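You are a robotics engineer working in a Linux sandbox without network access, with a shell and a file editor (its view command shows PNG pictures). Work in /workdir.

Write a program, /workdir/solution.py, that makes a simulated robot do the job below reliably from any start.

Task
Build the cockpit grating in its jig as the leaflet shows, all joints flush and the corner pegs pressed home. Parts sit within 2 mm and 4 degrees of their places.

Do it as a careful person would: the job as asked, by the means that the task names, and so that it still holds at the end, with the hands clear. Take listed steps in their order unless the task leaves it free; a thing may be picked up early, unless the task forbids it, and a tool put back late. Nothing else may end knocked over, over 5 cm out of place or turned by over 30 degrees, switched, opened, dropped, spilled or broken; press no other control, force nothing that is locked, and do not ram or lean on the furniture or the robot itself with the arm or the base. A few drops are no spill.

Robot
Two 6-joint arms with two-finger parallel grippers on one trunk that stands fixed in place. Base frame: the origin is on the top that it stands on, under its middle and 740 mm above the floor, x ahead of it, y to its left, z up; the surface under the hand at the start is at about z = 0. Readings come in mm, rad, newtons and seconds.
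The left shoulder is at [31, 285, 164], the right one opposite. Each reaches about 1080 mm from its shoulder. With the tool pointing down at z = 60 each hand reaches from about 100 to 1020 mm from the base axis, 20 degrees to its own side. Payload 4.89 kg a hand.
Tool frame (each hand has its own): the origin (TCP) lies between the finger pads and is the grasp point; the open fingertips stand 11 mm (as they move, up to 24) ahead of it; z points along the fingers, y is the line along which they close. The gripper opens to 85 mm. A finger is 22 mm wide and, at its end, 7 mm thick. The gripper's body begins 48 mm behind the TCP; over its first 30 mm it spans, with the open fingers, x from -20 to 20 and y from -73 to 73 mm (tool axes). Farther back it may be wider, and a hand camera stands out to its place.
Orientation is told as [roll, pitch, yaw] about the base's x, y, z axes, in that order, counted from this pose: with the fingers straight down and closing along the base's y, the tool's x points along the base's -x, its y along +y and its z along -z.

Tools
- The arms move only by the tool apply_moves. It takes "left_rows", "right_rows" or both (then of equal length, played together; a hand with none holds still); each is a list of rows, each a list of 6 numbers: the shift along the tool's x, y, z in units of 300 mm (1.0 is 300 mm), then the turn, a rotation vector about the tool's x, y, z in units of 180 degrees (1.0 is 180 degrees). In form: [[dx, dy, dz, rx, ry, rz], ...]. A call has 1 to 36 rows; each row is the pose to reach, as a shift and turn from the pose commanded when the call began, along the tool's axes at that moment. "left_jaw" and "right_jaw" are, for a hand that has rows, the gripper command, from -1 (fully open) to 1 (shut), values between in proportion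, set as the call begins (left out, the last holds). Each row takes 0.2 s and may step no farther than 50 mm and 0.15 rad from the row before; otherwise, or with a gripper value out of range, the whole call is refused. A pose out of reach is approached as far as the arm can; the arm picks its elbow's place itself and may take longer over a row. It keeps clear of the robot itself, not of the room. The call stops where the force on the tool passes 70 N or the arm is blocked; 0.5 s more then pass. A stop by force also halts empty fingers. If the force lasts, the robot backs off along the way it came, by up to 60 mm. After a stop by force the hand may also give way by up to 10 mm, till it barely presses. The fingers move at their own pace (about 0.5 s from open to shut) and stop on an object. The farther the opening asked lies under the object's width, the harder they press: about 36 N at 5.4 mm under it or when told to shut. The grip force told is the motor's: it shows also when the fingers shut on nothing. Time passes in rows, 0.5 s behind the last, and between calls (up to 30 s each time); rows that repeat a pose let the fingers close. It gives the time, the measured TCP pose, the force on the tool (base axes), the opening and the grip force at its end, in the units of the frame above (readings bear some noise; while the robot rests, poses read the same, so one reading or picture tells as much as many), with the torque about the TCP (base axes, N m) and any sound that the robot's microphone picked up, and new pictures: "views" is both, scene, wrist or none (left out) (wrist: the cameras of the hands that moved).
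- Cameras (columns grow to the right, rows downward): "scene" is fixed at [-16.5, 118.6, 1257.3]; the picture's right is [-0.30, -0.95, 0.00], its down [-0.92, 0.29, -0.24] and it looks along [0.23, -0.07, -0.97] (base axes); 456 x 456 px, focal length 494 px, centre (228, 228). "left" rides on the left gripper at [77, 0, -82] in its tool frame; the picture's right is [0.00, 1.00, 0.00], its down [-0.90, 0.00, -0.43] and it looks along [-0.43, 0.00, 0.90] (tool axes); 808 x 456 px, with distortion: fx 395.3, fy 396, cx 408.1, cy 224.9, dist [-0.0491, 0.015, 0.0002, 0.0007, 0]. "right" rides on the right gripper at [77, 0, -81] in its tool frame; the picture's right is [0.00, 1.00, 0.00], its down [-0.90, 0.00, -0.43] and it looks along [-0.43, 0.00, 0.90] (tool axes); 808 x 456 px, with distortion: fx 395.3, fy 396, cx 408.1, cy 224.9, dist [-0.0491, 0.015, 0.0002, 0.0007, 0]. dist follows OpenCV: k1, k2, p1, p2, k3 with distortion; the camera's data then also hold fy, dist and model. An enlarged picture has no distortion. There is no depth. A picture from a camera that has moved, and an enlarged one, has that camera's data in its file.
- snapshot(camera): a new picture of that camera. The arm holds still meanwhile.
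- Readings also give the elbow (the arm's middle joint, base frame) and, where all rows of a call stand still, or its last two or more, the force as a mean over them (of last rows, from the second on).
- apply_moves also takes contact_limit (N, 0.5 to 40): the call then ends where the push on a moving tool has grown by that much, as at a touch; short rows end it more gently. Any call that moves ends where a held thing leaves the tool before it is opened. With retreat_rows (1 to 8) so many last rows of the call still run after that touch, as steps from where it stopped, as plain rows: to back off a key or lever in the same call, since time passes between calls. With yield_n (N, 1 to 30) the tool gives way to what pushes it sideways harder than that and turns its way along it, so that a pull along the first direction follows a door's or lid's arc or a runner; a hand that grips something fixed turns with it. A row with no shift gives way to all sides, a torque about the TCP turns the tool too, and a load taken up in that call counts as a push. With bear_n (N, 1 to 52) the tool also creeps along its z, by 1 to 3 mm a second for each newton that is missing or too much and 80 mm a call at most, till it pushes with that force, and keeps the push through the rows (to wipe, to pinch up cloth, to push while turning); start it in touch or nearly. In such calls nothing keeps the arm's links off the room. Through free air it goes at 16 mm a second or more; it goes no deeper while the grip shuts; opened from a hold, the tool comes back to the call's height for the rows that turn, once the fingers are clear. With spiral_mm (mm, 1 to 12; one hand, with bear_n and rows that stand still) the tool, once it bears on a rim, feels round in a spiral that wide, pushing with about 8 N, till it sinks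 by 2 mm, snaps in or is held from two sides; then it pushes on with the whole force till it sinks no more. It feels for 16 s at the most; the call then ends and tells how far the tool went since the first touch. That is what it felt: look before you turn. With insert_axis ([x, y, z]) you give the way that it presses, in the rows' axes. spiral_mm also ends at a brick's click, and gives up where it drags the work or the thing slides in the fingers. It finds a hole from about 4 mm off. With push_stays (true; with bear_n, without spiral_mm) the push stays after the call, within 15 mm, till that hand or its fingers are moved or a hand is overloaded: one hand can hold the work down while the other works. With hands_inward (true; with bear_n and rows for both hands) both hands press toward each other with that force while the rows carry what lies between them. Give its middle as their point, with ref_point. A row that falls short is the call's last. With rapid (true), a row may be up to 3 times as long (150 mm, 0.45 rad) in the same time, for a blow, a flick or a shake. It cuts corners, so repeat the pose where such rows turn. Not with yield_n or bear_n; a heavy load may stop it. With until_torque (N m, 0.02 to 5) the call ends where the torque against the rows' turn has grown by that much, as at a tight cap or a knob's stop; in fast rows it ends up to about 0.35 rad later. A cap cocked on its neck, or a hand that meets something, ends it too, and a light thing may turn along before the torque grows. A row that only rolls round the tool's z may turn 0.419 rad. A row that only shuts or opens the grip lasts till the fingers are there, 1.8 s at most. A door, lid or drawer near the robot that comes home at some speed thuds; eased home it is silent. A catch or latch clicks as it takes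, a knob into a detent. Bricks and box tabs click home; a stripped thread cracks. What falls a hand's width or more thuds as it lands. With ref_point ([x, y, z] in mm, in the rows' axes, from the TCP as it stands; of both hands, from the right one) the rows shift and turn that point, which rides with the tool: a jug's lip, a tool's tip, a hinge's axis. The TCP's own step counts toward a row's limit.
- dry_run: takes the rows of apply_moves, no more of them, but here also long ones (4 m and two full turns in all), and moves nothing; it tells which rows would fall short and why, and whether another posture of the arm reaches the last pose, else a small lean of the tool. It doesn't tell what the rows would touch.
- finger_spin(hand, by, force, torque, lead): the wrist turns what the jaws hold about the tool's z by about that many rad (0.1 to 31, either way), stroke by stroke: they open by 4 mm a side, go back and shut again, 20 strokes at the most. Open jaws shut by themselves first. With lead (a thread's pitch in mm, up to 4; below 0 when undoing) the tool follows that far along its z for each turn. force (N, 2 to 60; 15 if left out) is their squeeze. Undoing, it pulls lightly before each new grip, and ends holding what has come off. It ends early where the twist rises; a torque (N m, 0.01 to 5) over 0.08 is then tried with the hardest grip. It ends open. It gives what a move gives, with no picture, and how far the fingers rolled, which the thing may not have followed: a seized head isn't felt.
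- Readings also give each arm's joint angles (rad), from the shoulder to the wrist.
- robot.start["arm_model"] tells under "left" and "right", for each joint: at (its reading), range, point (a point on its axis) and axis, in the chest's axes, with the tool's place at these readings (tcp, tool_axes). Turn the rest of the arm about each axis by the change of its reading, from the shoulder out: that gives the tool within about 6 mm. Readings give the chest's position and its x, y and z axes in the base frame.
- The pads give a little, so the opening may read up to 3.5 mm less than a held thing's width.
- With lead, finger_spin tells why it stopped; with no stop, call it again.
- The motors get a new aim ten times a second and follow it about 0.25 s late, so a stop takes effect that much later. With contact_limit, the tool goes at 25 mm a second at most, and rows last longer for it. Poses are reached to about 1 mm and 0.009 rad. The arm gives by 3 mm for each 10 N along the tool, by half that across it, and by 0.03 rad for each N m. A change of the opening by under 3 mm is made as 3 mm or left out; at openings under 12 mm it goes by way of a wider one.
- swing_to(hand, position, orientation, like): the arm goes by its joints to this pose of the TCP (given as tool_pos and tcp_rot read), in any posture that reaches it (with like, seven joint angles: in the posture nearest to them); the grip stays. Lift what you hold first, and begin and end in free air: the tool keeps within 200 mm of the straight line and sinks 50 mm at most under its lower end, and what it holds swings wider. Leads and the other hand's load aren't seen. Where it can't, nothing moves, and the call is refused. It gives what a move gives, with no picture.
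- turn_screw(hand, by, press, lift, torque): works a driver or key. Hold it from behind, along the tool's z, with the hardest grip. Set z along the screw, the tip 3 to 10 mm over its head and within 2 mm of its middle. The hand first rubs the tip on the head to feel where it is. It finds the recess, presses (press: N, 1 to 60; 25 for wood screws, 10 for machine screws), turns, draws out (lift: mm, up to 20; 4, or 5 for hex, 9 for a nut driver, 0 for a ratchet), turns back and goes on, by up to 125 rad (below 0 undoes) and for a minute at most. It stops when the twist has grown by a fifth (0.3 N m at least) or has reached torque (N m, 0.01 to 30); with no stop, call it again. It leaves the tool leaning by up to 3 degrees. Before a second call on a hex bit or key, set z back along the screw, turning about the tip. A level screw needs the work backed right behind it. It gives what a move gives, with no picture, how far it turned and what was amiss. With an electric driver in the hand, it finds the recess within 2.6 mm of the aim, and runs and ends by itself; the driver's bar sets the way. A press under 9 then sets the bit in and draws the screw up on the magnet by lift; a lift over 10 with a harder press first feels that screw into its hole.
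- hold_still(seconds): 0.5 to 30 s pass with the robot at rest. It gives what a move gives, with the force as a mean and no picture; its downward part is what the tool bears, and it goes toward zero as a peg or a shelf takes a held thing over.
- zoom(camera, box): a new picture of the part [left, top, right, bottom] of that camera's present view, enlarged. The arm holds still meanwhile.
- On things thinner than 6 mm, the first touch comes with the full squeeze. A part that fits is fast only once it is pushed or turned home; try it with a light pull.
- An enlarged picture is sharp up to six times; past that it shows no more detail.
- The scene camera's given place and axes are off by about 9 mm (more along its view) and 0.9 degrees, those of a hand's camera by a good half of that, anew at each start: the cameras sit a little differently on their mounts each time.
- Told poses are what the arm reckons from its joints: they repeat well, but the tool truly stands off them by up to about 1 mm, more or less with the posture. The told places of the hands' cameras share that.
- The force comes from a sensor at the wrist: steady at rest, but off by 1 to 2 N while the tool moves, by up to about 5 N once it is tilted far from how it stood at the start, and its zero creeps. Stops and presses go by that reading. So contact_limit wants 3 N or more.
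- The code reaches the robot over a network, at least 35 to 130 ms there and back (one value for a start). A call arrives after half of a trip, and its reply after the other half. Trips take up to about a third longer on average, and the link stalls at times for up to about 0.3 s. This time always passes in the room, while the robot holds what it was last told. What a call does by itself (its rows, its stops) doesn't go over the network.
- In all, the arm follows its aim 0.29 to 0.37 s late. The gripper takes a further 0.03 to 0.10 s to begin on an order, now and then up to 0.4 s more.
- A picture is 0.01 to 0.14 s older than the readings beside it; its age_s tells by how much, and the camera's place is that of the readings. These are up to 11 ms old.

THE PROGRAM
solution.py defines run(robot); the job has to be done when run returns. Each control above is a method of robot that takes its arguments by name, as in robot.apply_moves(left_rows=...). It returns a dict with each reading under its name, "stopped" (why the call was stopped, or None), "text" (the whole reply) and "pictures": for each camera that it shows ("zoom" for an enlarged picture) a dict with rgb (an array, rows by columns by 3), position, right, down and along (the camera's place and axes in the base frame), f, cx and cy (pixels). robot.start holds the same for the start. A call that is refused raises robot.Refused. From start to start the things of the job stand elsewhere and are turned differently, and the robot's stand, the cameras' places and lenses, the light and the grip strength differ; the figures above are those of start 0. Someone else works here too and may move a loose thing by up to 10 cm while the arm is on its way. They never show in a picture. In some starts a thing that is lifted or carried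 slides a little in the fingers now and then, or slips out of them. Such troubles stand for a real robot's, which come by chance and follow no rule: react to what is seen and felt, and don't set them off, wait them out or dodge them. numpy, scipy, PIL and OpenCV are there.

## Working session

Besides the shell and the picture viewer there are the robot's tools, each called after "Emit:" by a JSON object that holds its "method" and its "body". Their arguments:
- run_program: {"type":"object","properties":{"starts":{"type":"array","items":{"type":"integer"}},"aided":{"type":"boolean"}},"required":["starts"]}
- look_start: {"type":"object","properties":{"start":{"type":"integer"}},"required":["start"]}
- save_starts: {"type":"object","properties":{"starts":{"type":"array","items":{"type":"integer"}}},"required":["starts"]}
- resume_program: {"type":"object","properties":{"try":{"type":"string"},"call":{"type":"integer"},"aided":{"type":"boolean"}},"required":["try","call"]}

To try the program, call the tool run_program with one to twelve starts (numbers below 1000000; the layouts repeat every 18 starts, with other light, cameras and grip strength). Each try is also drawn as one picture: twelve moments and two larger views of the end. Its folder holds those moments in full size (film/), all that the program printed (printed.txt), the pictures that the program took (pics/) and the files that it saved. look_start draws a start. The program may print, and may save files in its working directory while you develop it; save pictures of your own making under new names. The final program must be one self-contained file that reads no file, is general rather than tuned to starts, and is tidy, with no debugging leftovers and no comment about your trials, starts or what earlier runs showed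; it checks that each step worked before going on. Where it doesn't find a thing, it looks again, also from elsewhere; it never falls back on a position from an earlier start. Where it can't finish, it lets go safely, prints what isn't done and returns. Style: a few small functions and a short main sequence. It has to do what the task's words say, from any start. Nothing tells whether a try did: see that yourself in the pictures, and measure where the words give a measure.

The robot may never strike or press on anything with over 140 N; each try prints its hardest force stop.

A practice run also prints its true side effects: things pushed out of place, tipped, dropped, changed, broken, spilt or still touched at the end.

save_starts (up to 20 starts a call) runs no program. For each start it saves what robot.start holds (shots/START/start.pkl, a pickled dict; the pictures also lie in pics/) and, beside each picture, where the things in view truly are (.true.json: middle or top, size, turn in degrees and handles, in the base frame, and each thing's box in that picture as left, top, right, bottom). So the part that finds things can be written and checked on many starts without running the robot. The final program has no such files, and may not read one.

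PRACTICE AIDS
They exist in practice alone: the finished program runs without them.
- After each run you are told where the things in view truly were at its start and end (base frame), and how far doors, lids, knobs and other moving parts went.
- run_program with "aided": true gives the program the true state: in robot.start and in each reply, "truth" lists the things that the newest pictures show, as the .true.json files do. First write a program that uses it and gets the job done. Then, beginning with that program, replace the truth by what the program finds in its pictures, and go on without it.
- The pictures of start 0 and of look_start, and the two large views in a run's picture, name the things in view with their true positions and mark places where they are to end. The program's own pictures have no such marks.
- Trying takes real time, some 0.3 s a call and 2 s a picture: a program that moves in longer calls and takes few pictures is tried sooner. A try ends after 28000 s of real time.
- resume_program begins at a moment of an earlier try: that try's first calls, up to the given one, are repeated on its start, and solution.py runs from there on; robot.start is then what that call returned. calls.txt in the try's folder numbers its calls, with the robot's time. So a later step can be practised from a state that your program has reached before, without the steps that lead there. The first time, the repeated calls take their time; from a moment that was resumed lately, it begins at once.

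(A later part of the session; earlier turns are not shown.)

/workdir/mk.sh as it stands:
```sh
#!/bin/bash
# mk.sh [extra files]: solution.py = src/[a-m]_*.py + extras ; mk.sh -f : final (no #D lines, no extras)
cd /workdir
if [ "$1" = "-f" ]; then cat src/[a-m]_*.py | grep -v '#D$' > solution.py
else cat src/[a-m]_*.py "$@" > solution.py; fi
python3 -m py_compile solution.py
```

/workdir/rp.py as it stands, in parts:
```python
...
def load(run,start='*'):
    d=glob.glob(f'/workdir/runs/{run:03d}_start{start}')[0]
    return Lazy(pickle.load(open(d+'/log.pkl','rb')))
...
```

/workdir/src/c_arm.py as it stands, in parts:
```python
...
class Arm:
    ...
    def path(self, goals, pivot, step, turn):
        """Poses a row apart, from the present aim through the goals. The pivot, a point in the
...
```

Emit:
{"method": "resume_program", "body": {"try": "runs/058_start354", "call": 1043, "aided": true}}

```text
start 354: the program ran to its end; ended at 1638 s after 21 calls; force stops 0; side effects: none; picture: runs/063_start354/film.png
truly, at the start (base frame, mm): long frame rail middle [336.0, 233.0, 10.0], turned -3.0 degrees; long frame rail middle [337.0, 296.0, 10.0], turned 0.0 degrees; long batten middle [360.0, 353.0, 10.0], turned 0.0 degrees; long batten middle [423.0, 415.0, 10.0], turned -180.0 degrees; long batten middle [398.0, 574.0, 10.0], turned 53.0 degrees; short frame rail middle [181.0, 42.0, 10.0], turned 102.0 degrees; short frame rail middle [288.0, -124.0, 10.0], turned -2.0 degrees; short batten middle [254.0, -183.0, 10.0], turned -6.0 degrees; ash batten middle [228.0, -269.0, 10.0], turned 26.0 degrees; short batten middle [502.0, -299.0, 10.0], turned 83.0 degrees; ash batten middle [291.0, -388.0, 10.0], turned -3.0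 degrees; short batten middle [367.0, -516.0, 10.0], turned 172.0 degrees; corner peg middle [485.0, -66.0, 5.0], turned -50.0 degrees; corner peg middle [480.0, 112.0, 5.0], turned 138.0 degrees; corner peg middle [209.0, -444.0, 5.0], turned -29.0 degrees; leaflet middle [636.0, 158.0, 133.0], turned -86.0 degrees
truly, at the end (base frame, mm): long frame rail middle [260.0, 50.0, 25.0], turned -90.0 degrees; long frame rail middle [430.0, 50.0, 25.0], turned 90.0 degrees; long batten middle [345.0, 50.0, 25.0], turned -90.0 degrees; long batten middle [385.0, 50.0, 25.0], turned 90.0 degrees; long batten middle [305.0, 50.0, 25.0], turned 90.0 degrees; short frame rail middle [345.0, 175.0, 25.0], turned -180.0 degrees; short frame rail middle [346.0, -75.0, 25.0], turned 0.0 degrees; short batten middle [345.0, 50.0, 25.0], turned 0.0 degrees; ash batten middle [345.0, 90.0, 25.0], turned -180.0 degrees; short batten middle [345.0, 130.0, 25.0], turned -180.0 degrees; ash batten middle [345.0, 10.0, 25.0], turned 0.0 degrees; short batten middle [345.0, -30.0, 25.0], turned -180.0 degrees; corner peg middle [430.0, 175.0, 33.0], turned -99.0 degrees; corner peg middle [260.0, 175.0, 33.0], turned 83.0 degrees; corner peg middle [260.0, -75.0, 33.0], turned 121.0 degrees; corner peg middle [431.0, -75.0, 33.0], turned 104.0 degrees
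CHECK bars 12 z [25.0] tilt [0] pegs 4 [[430.0, 175.0, 33.0], [260.0, 175.0, 33.0], [260.0, -75.0, 33.0], [431.0, -75.0, 33.0]]
```

Emit:
{"method": "resume_program", "body": {"try": "runs/058_start355", "call": 712, "aided": true}}

```text
start 355: the program ran to its end; ended at 1322 s after 21 calls; force stops 0; side effects: none; picture: runs/064_start355/film.png
truly, at the start (base frame, mm): long frame rail middle [381.0, 257.0, 10.0], turned 6.0 degrees; long frame rail middle [370.0, 318.0, 10.0], turned 0.0 degrees; long batten middle [384.0, 376.0, 10.0], turned 0.0 degrees; long batten middle [394.0, 419.0, 10.0], turned 2.0 degrees; long batten middle [260.0, 486.0, 10.0], turned 178.0 degrees; short frame rail middle [227.0, 10.0, 10.0], turned -80.0 degrees; short frame rail middle [212.0, -130.0, 10.0], turned -178.0 degrees; short batten middle [587.0, -78.0, 10.0], turned -88.0 degrees; ash batten middle [330.0, -253.0, 10.0], turned 0.0 degrees; short batten middle [348.0, -299.0, 10.0], turned 4.0 degrees; ash batten middle [330.0, -347.0, 10.0], turned 0.0 degrees; short batten middle [266.0, -517.0, 10.0], turned -85.0 degrees; corner peg middle [241.0, -179.0, 5.0], turned -79.0 degrees; corner peg middle [411.0, -170.0, 5.0], turned -99.0 degrees; corner peg middle [544.0, -244.0, 5.0], turned 168.0 degrees; corner peg middle [546.0, -405.0, 5.0], turned -82.0 degrees
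truly, at the end (base frame, mm): long frame rail middle [310.0, 50.0, 25.0], turned 90.0 degrees; long frame rail middle [480.0, 50.0, 25.0], turned 90.0 degrees; long batten middle [395.0, 50.0, 25.0], turned -90.0 degrees; long batten middle [355.0, 50.0, 25.0], turned 90.0 degrees; long batten middle [435.0, 50.0, 25.0], turned 90.0 degrees; short frame rail middle [395.0, 175.0, 25.0], turned 0.0 degrees; short frame rail middle [396.0, -75.0, 25.0], turned -180.0 degrees; short batten middle [395.0, 50.0, 25.0], turned 0.0 degrees; ash batten middle [395.0, 10.0, 25.0], turned 0.0 degrees; short batten middle [395.0, -30.0, 25.0], turned 0.0 degrees; ash batten middle [395.0, 90.0, 25.0], turned 0.0 degrees; short batten middle [395.0, 130.0, 25.0], turned 0.0 degrees; corner peg middle [481.0, -75.0, 33.0], turned -97.0 degrees; corner peg middle [480.0, 175.0, 33.0], turned -96.0 degrees; corner peg middle [311.0, -75.0, 33.0], turned -86.0 degrees; corner peg middle [310.0, 175.0, 33.0], turned -96.0 degrees
CHECK bars 12 z [25.0] tilt [0] pegs 4 [[481.0, -75.0, 33.0], [480.0, 175.0, 33.0], [311.0, -75.0, 33.0], [310.0, 175.0, 33.0]]
```

Emit:
{"method": "resume_program", "body": {"try": "runs/058_start357", "call": 730, "aided": true}}

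```text
start 357: the program ran to its end; ended at 1378 s after 21 calls; force stops 0; side effects: none; picture: runs/065_start357/film.png
truly, at the start (base frame, mm): long frame rail middle [376.0, 203.0, 10.0], turned -4.0 degrees; long frame rail middle [325.0, 272.0, 10.0], turned -4.0 degrees; long batten middle [333.0, 334.0, 10.0], turned 180.0 degrees; long batten middle [370.0, 371.0, 10.0], turned 0.0 degrees; long batten middle [355.0, 511.0, 10.0], turned 132.0 degrees; short frame rail middle [192.0, 18.0, 10.0], turned -69.0 degrees; short frame rail middle [254.0, -178.0, 10.0], turned 0.0 degrees; short batten middle [264.0, -225.0, 10.0], turned 4.0 degrees; ash batten middle [335.0, -295.0, 10.0], turned 11.0 degrees; short batten middle [330.0, -350.0, 10.0], turned 0.0 degrees; ash batten middle [293.0, -415.0, 10.0], turned 2.0 degrees; short batten middle [384.0, -554.0, 10.0], turned -10.0 degrees; corner peg middle [555.0, -13.0, 5.0], turned 45.0 degrees; corner peg middle [557.0, -223.0, 5.0], turned -39.0 degrees; corner peg middle [528.0, -137.0, 5.0], turned -61.0 degrees; corner peg middle [548.0, -323.0, 5.0], turned -132.0 degrees
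truly, at the end (base frame, mm): long frame rail middle [480.0, 0.0, 25.0], turned -90.0 degrees; long frame rail middle [310.0, 0.0, 25.0], turned -90.0 degrees; long batten middle [395.0, 0.0, 25.0], turned -90.0 degrees; long batten middle [355.0, 0.0, 25.0], turned -90.0 degrees; long batten middle [435.0, 0.0, 25.0], turned 90.0 degrees; short frame rail middle [395.0, 125.0, 25.0], turned 0.0 degrees; short frame rail middle [395.0, -125.0, 25.0], turned 0.0 degrees; short batten middle [395.0, 80.0, 25.0], turned 0.0 degrees; ash batten middle [395.0, -40.0, 25.0], turned 0.0 degrees; short batten middle [395.0, 0.0, 25.0], turned 0.0 degrees; ash batten middle [395.0, 40.0, 25.0], turned 180.0 degrees; short batten middle [395.0, -80.0, 25.0], turned 0.0 degrees; corner peg middle [310.0, 125.0, 33.0], turned -78.0 degrees; corner peg middle [310.0, -125.0, 33.0], turned -99.0 degrees; corner peg middle [481.0, -125.0, 33.0], turned -123.0 degrees; corner peg middle [480.0, 125.0, 33.0], turned -80.0 degrees
CHECK bars 12 z [25.0] tilt [0] pegs 4 [[310.0, 125.0, 33.0], [310.0, -125.0, 33.0], [481.0, -125.0, 33.0], [480.0, 125.0, 33.0]]
```

Emit:
{"method": "resume_program", "body": {"try": "runs/058_start358", "call": 711, "aided": true}}

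```text
start 358: the program ran to its end; ended at 1374 s after 21 calls; force stops 0; side effects: none; picture: runs/066_start358/film.png
truly, at the start (base frame, mm): long frame rail middle [340.0, 192.0, 10.0], turned 7.0 degrees; long frame rail middle [297.0, 272.0, 10.0], turned -3.0 degrees; long batten middle [445.0, 357.0, 10.0], turned 9.0 degrees; long batten middle [387.0, 467.0, 10.0], turned 4.0 degrees; long batten middle [387.0, 419.0, 10.0], turned 0.0 degrees; short frame rail middle [224.0, 44.0, 10.0], turned -78.0 degrees; short frame rail middle [331.0, -192.0, 10.0], turned -10.0 degrees; short batten middle [352.0, -282.0, 10.0], turned 5.0 degrees; ash batten middle [133.0, -191.0, 10.0], turned -74.0 degrees; short batten middle [474.0, -502.0, 10.0], turned 46.0 degrees; ash batten middle [425.0, -391.0, 10.0], turned 178.0 degrees; short batten middle [272.0, -463.0, 10.0], turned 79.0 degrees; corner peg middle [425.0, -344.0, 5.0], turned -40.0 degrees; corner peg middle [314.0, -324.0, 5.0], turned -90.0 degrees; corner peg middle [556.0, -162.0, 5.0], turned 68.0 degrees; corner peg middle [537.0, -213.0, 5.0], turned -27.0 degrees
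truly, at the end (base frame, mm): long frame rail middle [310.0, 0.0, 25.0], turned 90.0 degrees; long frame rail middle [480.0, 1.0, 25.0], turned -90.0 degrees; long batten middle [435.0, 1.0, 25.0], turned 90.0 degrees; long batten middle [395.0, 1.0, 25.0], turned 90.0 degrees; long batten middle [355.0, 1.0, 25.0], turned 90.0 degrees; short frame rail middle [395.0, -125.0, 25.0], turned 0.0 degrees; short frame rail middle [395.0, 125.0, 25.0], turned 0.0 degrees; short batten middle [395.0, -80.0, 25.0], turned 0.0 degrees; ash batten middle [395.0, -40.0, 25.0], turned 0.0 degrees; short batten middle [395.0, 80.0, 25.0], turned 0.0 degrees; ash batten middle [395.0, 40.0, 25.0], turned -180.0 degrees; short batten middle [395.0, 0.0, 25.0], turned 0.0 degrees; corner peg middle [480.0, 125.0, 33.0], turned -98.0 degrees; corner peg middle [310.0, 125.0, 33.0], turned -97.0 degrees; corner peg middle [310.0, -125.0, 33.0], turned -99.0 degrees; corner peg middle [480.0, -124.0, 33.0], turned -79.0 degrees
CHECK bars 12 z [25.0] tilt [0] pegs 4 [[480.0, 125.0, 33.0], [310.0, 125.0, 33.0], [310.0, -125.0, 33.0], [480.0, -124.0, 33.0]]
```

Emit:
{"method": "resume_program", "body": {"try": "runs/058_start359", "call": 941, "aided": true}}

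```text
start 359: the program ran to its end; ended at 1804 s after 21 calls; force stops 0; side effects: none; picture: runs/067_start359/film.png
truly, at the start (base frame, mm): long frame rail middle [228.0, 39.0, 10.0], turned 3.0 degrees; long frame rail middle [375.0, 111.0, 10.0], turned 1.0 degrees; long batten middle [320.0, 184.0, 10.0], turned -5.0 degrees; long batten middle [391.0, 346.0, 10.0], turned 20.0 degrees; long batten middle [290.0, 251.0, 10.0], turned -1.0 degrees; short frame rail middle [161.0, -215.0, 10.0], turned -62.0 degrees; short frame rail middle [336.0, -339.0, 10.0], turned 8.0 degrees; short batten middle [343.0, -401.0, 10.0], turned -6.0 degrees; ash batten middle [309.0, -453.0, 10.0], turned 3.0 degrees; short batten middle [318.0, -504.0, 10.0], turned 3.0 degrees; ash batten middle [231.0, -569.0, 10.0], turned -13.0 degrees; short batten middle [307.0, -691.0, 10.0], turned -136.0 degrees; corner peg middle [542.0, -365.0, 5.0], turned 99.0 degrees; corner peg middle [557.0, -510.0, 5.0], turned -123.0 degrees; corner peg middle [659.0, -376.0, 5.0], turned 154.0 degrees; leaflet middle [673.0, -94.0, 133.0], turned -96.0 degrees
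truly, at the end (base frame, mm): long frame rail middle [480.0, -150.0, 25.0], turned 90.0 degrees; long frame rail middle [310.0, -150.0, 25.0], turned 90.0 degrees; long batten middle [435.0, -150.0, 25.0], turned -90.0 degrees; long batten middle [395.0, -150.0, 25.0], turned 90.0 degrees; long batten middle [355.0, -150.0, 25.0], turned 90.0 degrees; short frame rail middle [395.0, -275.0, 25.0], turned 0.0 degrees; short frame rail middle [396.0, -25.0, 25.0], turned 0.0 degrees; short batten middle [395.0, -150.0, 25.0], turned 0.0 degrees; ash batten middle [395.0, -190.0, 25.0], turned -180.0 degrees; short batten middle [395.0, -70.0, 25.0], turned 0.0 degrees; ash batten middle [395.0, -110.0, 25.0], turned -180.0 degrees; short batten middle [395.0, -230.0, 25.0], turned -180.0 degrees; corner peg middle [481.0, -25.0, 33.0], turned 121.0 degrees; corner peg middle [310.0, -25.0, 33.0], turned -96.0 degrees; corner peg middle [480.0, -275.0, 33.0], turned -98.0 degrees; corner peg middle [311.0, -275.0, 33.0], turned -89.0 degrees
CHECK bars 12 z [25.0] tilt [0] pegs 4 [[481.0, -25.0, 33.0], [310.0, -25.0, 33.0], [480.0, -275.0, 33.0], [311.0, -275.0, 33.0]]
```

Emit:
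{"method": "resume_program", "body": {"try": "runs/058_start360", "call": 732, "aided": true}}

```text
start 360: the program ran to its end; ended at 1337 s after 21 calls; force stops 0; side effects: none; picture: runs/068_start360/film.png
truly, at the start (base frame, mm): long frame rail middle [436.0, 243.0, 10.0], turned -1.0 degrees; long frame rail middle [424.0, 316.0, 10.0], turned 177.0 degrees; long batten middle [334.0, 369.0, 10.0], turned 2.0 degrees; long batten middle [365.0, 440.0, 10.0], turned 5.0 degrees; long batten middle [274.0, 573.0, 10.0], turned -144.0 degrees; short frame rail middle [336.0, -141.0, 10.0], turned -3.0 degrees; short batten middle [551.0, -37.0, 10.0], turned 87.0 degrees; ash batten middle [327.0, -219.0, 10.0], turned 17.0 degrees; ash batten middle [259.0, -442.0, 10.0], turned 39.0 degrees; short batten middle [449.0, -441.0, 10.0], turned 37.0 degrees; corner peg middle [341.0, -296.0, 5.0], turned 104.0 degrees; corner peg middle [589.0, -209.0, 5.0], turned 51.0 degrees; corner peg middle [632.0, -248.0, 5.0], turned -88.0 degrees; corner peg middle [625.0, -289.0, 5.0], turned -132.0 degrees; leaflet middle [699.0, 74.0, 133.0], turned -93.0 degrees; wooden mallet middle [730.0, -500.0, 30.0], turned -80.0 degrees
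truly, at the end (base frame, mm): long frame rail middle [310.0, 50.0, 25.0], turned -90.0 degrees; long frame rail middle [480.0, 50.0, 25.0], turned 90.0 degrees; long batten middle [355.0, 50.0, 25.0], turned -90.0 degrees; long batten middle [395.0, 50.0, 25.0], turned -90.0 degrees; long batten middle [435.0, 50.0, 25.0], turned 90.0 degrees; short frame rail middle [396.0, -75.0, 25.0], turned 0.0 degrees; short frame rail middle [395.0, 175.0, 25.0], turned 0.0 degrees; short batten middle [395.0, -30.0, 25.0], turned -180.0 degrees; ash batten middle [395.0, 90.0, 25.0], turned 0.0 degrees; short batten middle [395.0, 50.0, 25.0], turned 0.0 degrees; ash batten middle [395.0, 10.0, 25.0], turned 0.0 degrees; short batten middle [395.0, 130.0, 25.0], turned 0.0 degrees; corner peg middle [481.0, -75.0, 33.0], turned -99.0 degrees; corner peg middle [480.0, 175.0, 33.0], turned -80.0 degrees; corner peg middle [310.0, -75.0, 33.0], turned -91.0 degrees; corner peg middle [310.0, 175.0, 33.0], turned -91.0 degrees
CHECK bars 12 z [25.0] tilt [0] pegs 4 [[481.0, -75.0, 33.0], [480.0, 175.0, 33.0], [310.0, -75.0, 33.0], [310.0, 175.0, 33.0]]
```

Emit:
{"method": "resume_program", "body": {"try": "runs/058_start361", "call": 702, "aided": true}}

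```text
start 361: the program ran to its end; ended at 1327 s after 18 calls; force stops 0; side effects: none; picture: runs/069_start361/film.png
truly, at the start (base frame, mm): long frame rail middle [349.0, 318.0, 10.0], turned 174.0 degrees; long frame rail middle [434.0, 381.0, 10.0], turned 179.0 degrees; long batten middle [391.0, 459.0, 10.0], turned 4.0 degrees; long batten middle [400.0, 590.0, 10.0], turned 173.0 degrees; long batten middle [407.0, 512.0, 10.0], turned 3.0 degrees; short frame rail middle [236.0, 94.0, 10.0], turned -100.0 degrees; short frame rail middle [374.0, -83.0, 10.0], turned 8.0 degrees; short batten middle [270.0, -161.0, 10.0], turned 2.0 degrees; ash batten middle [330.0, -203.0, 10.0], turned 0.0 degrees; short batten middle [353.0, -253.0, 10.0], turned 0.0 degrees; ash batten middle [288.0, -293.0, 10.0], turned 0.0 degrees; short batten middle [468.0, -423.0, 10.0], turned 82.0 degrees; corner peg middle [138.0, -84.0, 5.0], turned 86.0 degrees; corner peg middle [601.0, -254.0, 5.0], turned 27.0 degrees; corner peg middle [386.0, -402.0, 5.0], turned 106.0 degrees; corner peg middle [574.0, -193.0, 5.0], turned -50.0 degrees
truly, at the end (base frame, mm): long frame rail middle [480.0, 100.0, 25.0], turned 90.0 degrees; long frame rail middle [310.0, 100.0, 25.0], turned 90.0 degrees; long batten middle [435.0, 100.0, 25.0], turned 90.0 degrees; long batten middle [355.0, 100.0, 25.0], turned 90.0 degrees; long batten middle [395.0, 100.0, 25.0], turned 90.0 degrees; short frame rail middle [395.0, 225.0, 25.0], turned -180.0 degrees; short frame rail middle [396.0, -25.0, 25.0], turned 0.0 degrees; short batten middle [395.0, 180.0, 25.0], turned 0.0 degrees; ash batten middle [395.0, 140.0, 25.0], turned 0.0 degrees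; short batten middle [395.0, 100.0, 25.0], turned 0.0 degrees; ash batten middle [395.0, 60.0, 25.0], turned 0.0 degrees; short batten middle [395.0, 20.0, 25.0], turned 0.0 degrees; corner peg middle [311.0, -25.0, 33.0], turned -97.0 degrees; corner peg middle [481.0, -25.0, 33.0], turned -98.0 degrees; corner peg middle [481.0, 225.0, 33.0], turned -93.0 degrees; corner peg middle [311.0, 225.0, 33.0], turned -99.0 degrees
CHECK bars 12 z [25.0] tilt [0] pegs 4 [[311.0, -25.0, 33.0], [481.0, -25.0, 33.0], [481.0, 225.0, 33.0], [311.0, 225.0, 33.0]]
```

```bash
cd /workdir && ./mk.sh -f && md5sum solution.py
python3 - <<'EOF'
import itertools
for s in (351,354,352):
    L=[l.split() for l in open(f'runs/058_start{s}/calls.txt')]
    out=[]
    for k,g in itertools.groupby(L,key=lambda l:l[3]):
        g=list(g)
        if k=='dry_run' and len(g)>6: out.append((g[0][0],g[0][1],len(g)))
    print(s,out)
EOF
ls runs/058_start351/pics | grep png | tr '\n' ' ' | tail -c 900; cat runs/058_start351/printed.txt
```

```text
03bb526e894c23348e48e0e94548099b  solution.py
351 [('672', '1253.1', 9), ('682', '1260.4', 160), ('913', '1413.3', 9), ('923', '1420.3', 197)]
354 [('644', '1166.4', 9), ('654', '1173.0', 163), ('894', '1356.2', 9)]
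352 [('216', '370.8', 13), ('339', '589.5', 15), ('385', '640.5', 41)]
t.png 356_right.png 360_right.png 367_right.png 371_right.png 388_right.png 392_right.png 396_right.png 406_right.png 410_right.png 427_right.png 430_right.png 434_right.png 442_right.png 446_right.png 463_right.png 466_right.png 472_right.png 479_right.png 485_right.png 501_right.png 504_right.png 508_right.png 516_right.png 520_right.png 537_right.png 540_right.png 544_right.png 553_right.png 568_left.png 587_right.png 590_right.png 594_right.png 603_right.png 617_left.png 638_right.png 641_right.png 645_right.png 654_right.png 668_left.png 686_right.png 692_left.png 696_left.png 706_left.png 709_left.png 712_left.png 716_left.png 721_right.png 724_right.png 727_right.png 730_right.png 904_left.png 920_right.png 923_right.png 926_right.png 929_right.png 935_left.png 939_left.png 950_left.png 953_left.png 956_left.png 959_left.png 964_right.png 967_right.png 970_right.png 973_right.png corner peg: the left arm was held up: out of reach
The grating is built.
```

View /workdir/runs/058_start351/film.png

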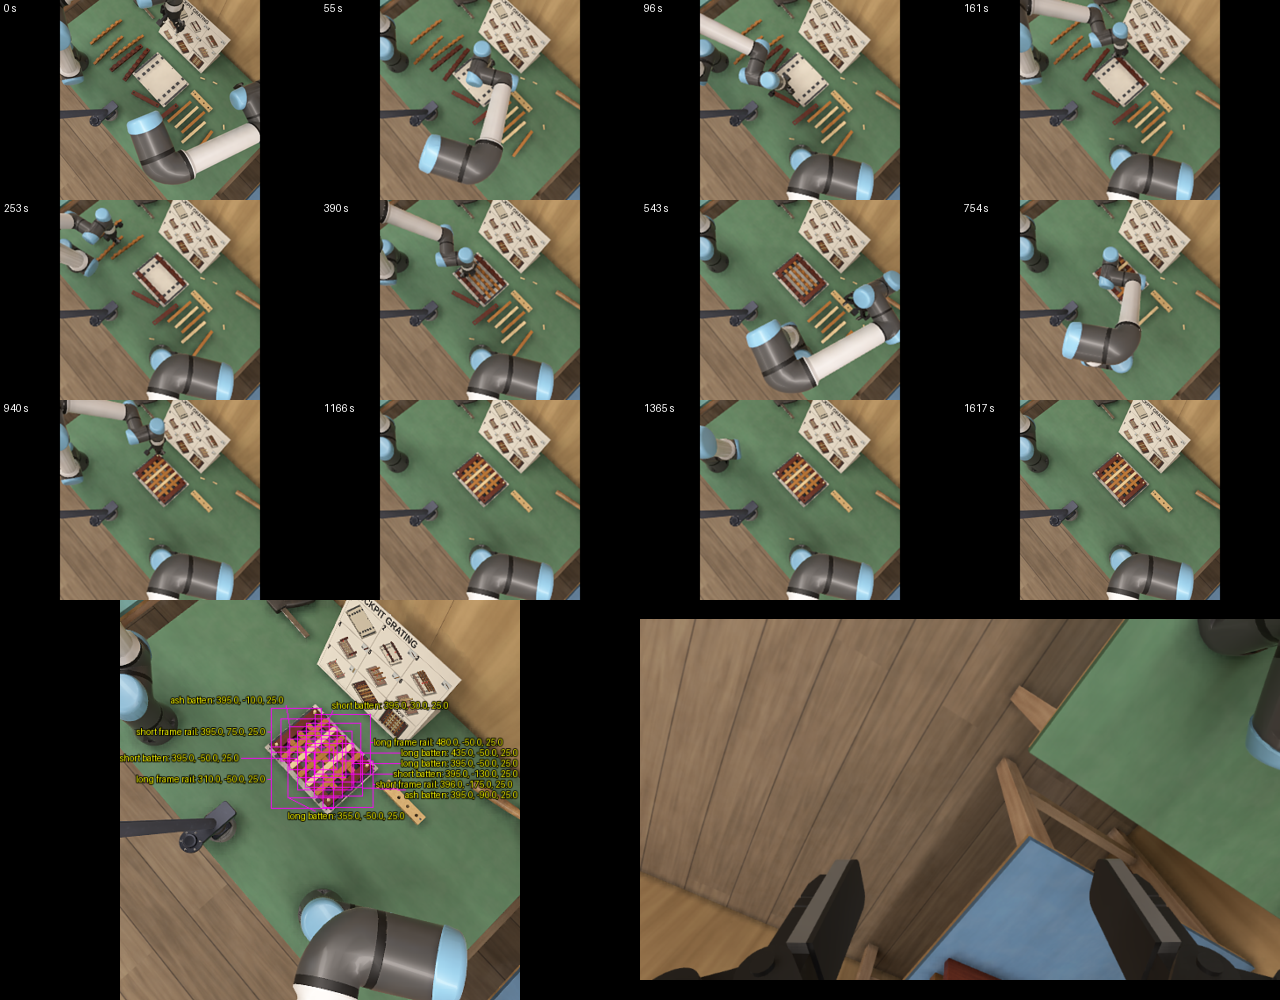

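```bash
cd /workdir && python3 - <<'EOF'
from PIL import Image, ImageDraw
import json
d='runs/058_start351/pics/'
names=['686_right','692_left','696_left','904_left','920_right','935_left']
import os
names=[n for n in names if os.path.exists(d+n+'.png')]
all_=sorted([f[:-4] for f in os.listdir(d) if f.endswith('.png')],key=lambda n:int(n.split('_')[0]))
for n in all_[-46:]:
    j=json.load(open(d+n+'.json'))
    print(n,[round(v) for v in j['position']],[round(v,2) for v in j['along']], j.get('time_s',j.get('time','')))
EOF
```

```text
568_left [404, 76, 174] [0.43, -0.0, -0.9] 
587_right [560, -236, 396] [0.15, 0.0, -0.99] 
590_right [562, -418, 293] [0.17, 0.52, -0.83] 
594_right [568, -156, 150] [0.18, -0.39, -0.9] 
603_right [393, 52, 118] [0.0, 0.94, -0.33] 
617_left [234, 76, 173] [0.43, 0.0, -0.9] 
638_right [600, -314, 398] [0.15, 0.0, -0.99] 
641_right [600, -496, 295] [0.17, 0.53, -0.83] 
645_right [614, -232, 151] [0.15, -0.4, -0.9] 
654_right [394, 51, 119] [-0.0, 0.94, -0.34] 
668_left [405, -174, 173] [0.43, -0.0, -0.9] 
686_right [103, -301, 399] [0.0, -0.0, -1.0] 
692_left [103, -300, 398] [0.01, -0.0, -1.0] 
696_left [104, -118, 298] [0.01, -0.52, -0.85] 
706_left [451, 30, 428] [0.19, 0.0, -0.98] 
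709_left [290, 30, 428] [-0.09, 0.0, -1.0] 
712_left [289, 430, 428] [-0.1, 0.0, -1.0] 
716_left [450, 430, 428] [0.19, -0.0, -0.98] 
721_right [449, -30, 430] [0.19, -0.0, -0.98] 
724_right [289, -30, 429] [-0.09, 0.0, -1.0] 
727_right [290, -430, 429] [-0.1, 0.0, -1.0] 
730_right [450, -431, 429] [0.19, 0.0, -0.98] 
904_left [100, -215, 151] [-0.05, -0.43, -0.9] 
920_right [409, -130, 280] [0.01, -0.0, -1.0] 
923_right [409, -50, 280] [0.01, 0.0, -1.0] 
926_right [409, 30, 280] [0.01, 0.0, -1.0] 
929_right [104, -300, 399] [0.01, -0.0, -1.0] 
935_left [104, -299, 398] [0.0, -0.0, -1.0] 
939_left [105, -117, 298] [0.0, -0.52, -0.85] 
950_left [451, 121, 428] [0.37, -0.0, -0.93] 
953_left [291, 120, 428] [0.08, 0.0, -1.0] 
956_left [290, 520, 428] [0.08, -0.0, -1.0] 
959_left [451, 520, 428] [0.36, -0.0, -0.93] 
964_right [449, -120, 429] [0.37, -0.0, -0.93] 
967_right [290, -121, 430] [0.08, 0.0, -1.0] 
970_right [290, -520, 429] [0.08, -0.0, -1.0] 
973_right [450, -520, 430] [0.37, -0.0, -0.93] 
1184_right [86, -286, 182] [0.05, -0.34, -0.94] 
1204_right [409, -130, 279] [0.01, -0.0, -1.0] 
1207_right [408, -50, 279] [0.01, -0.0, -1.0] 
1210_right [408, 30, 279] [0.01, -0.0, -1.0] 
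1217_left [411, 165, 399] [0.01, -0.0, -1.0] 
1220_left [412, 354, 298] [0.0, -0.53, -0.85] 
1224_left [322, 216, 150] [0.37, -0.22, -0.9] 
1232_left [396, 327, 118] [0.0, -0.94, -0.33] 
1245_right [232, -175, 174] [0.43, -0.0, -0.9] 
```

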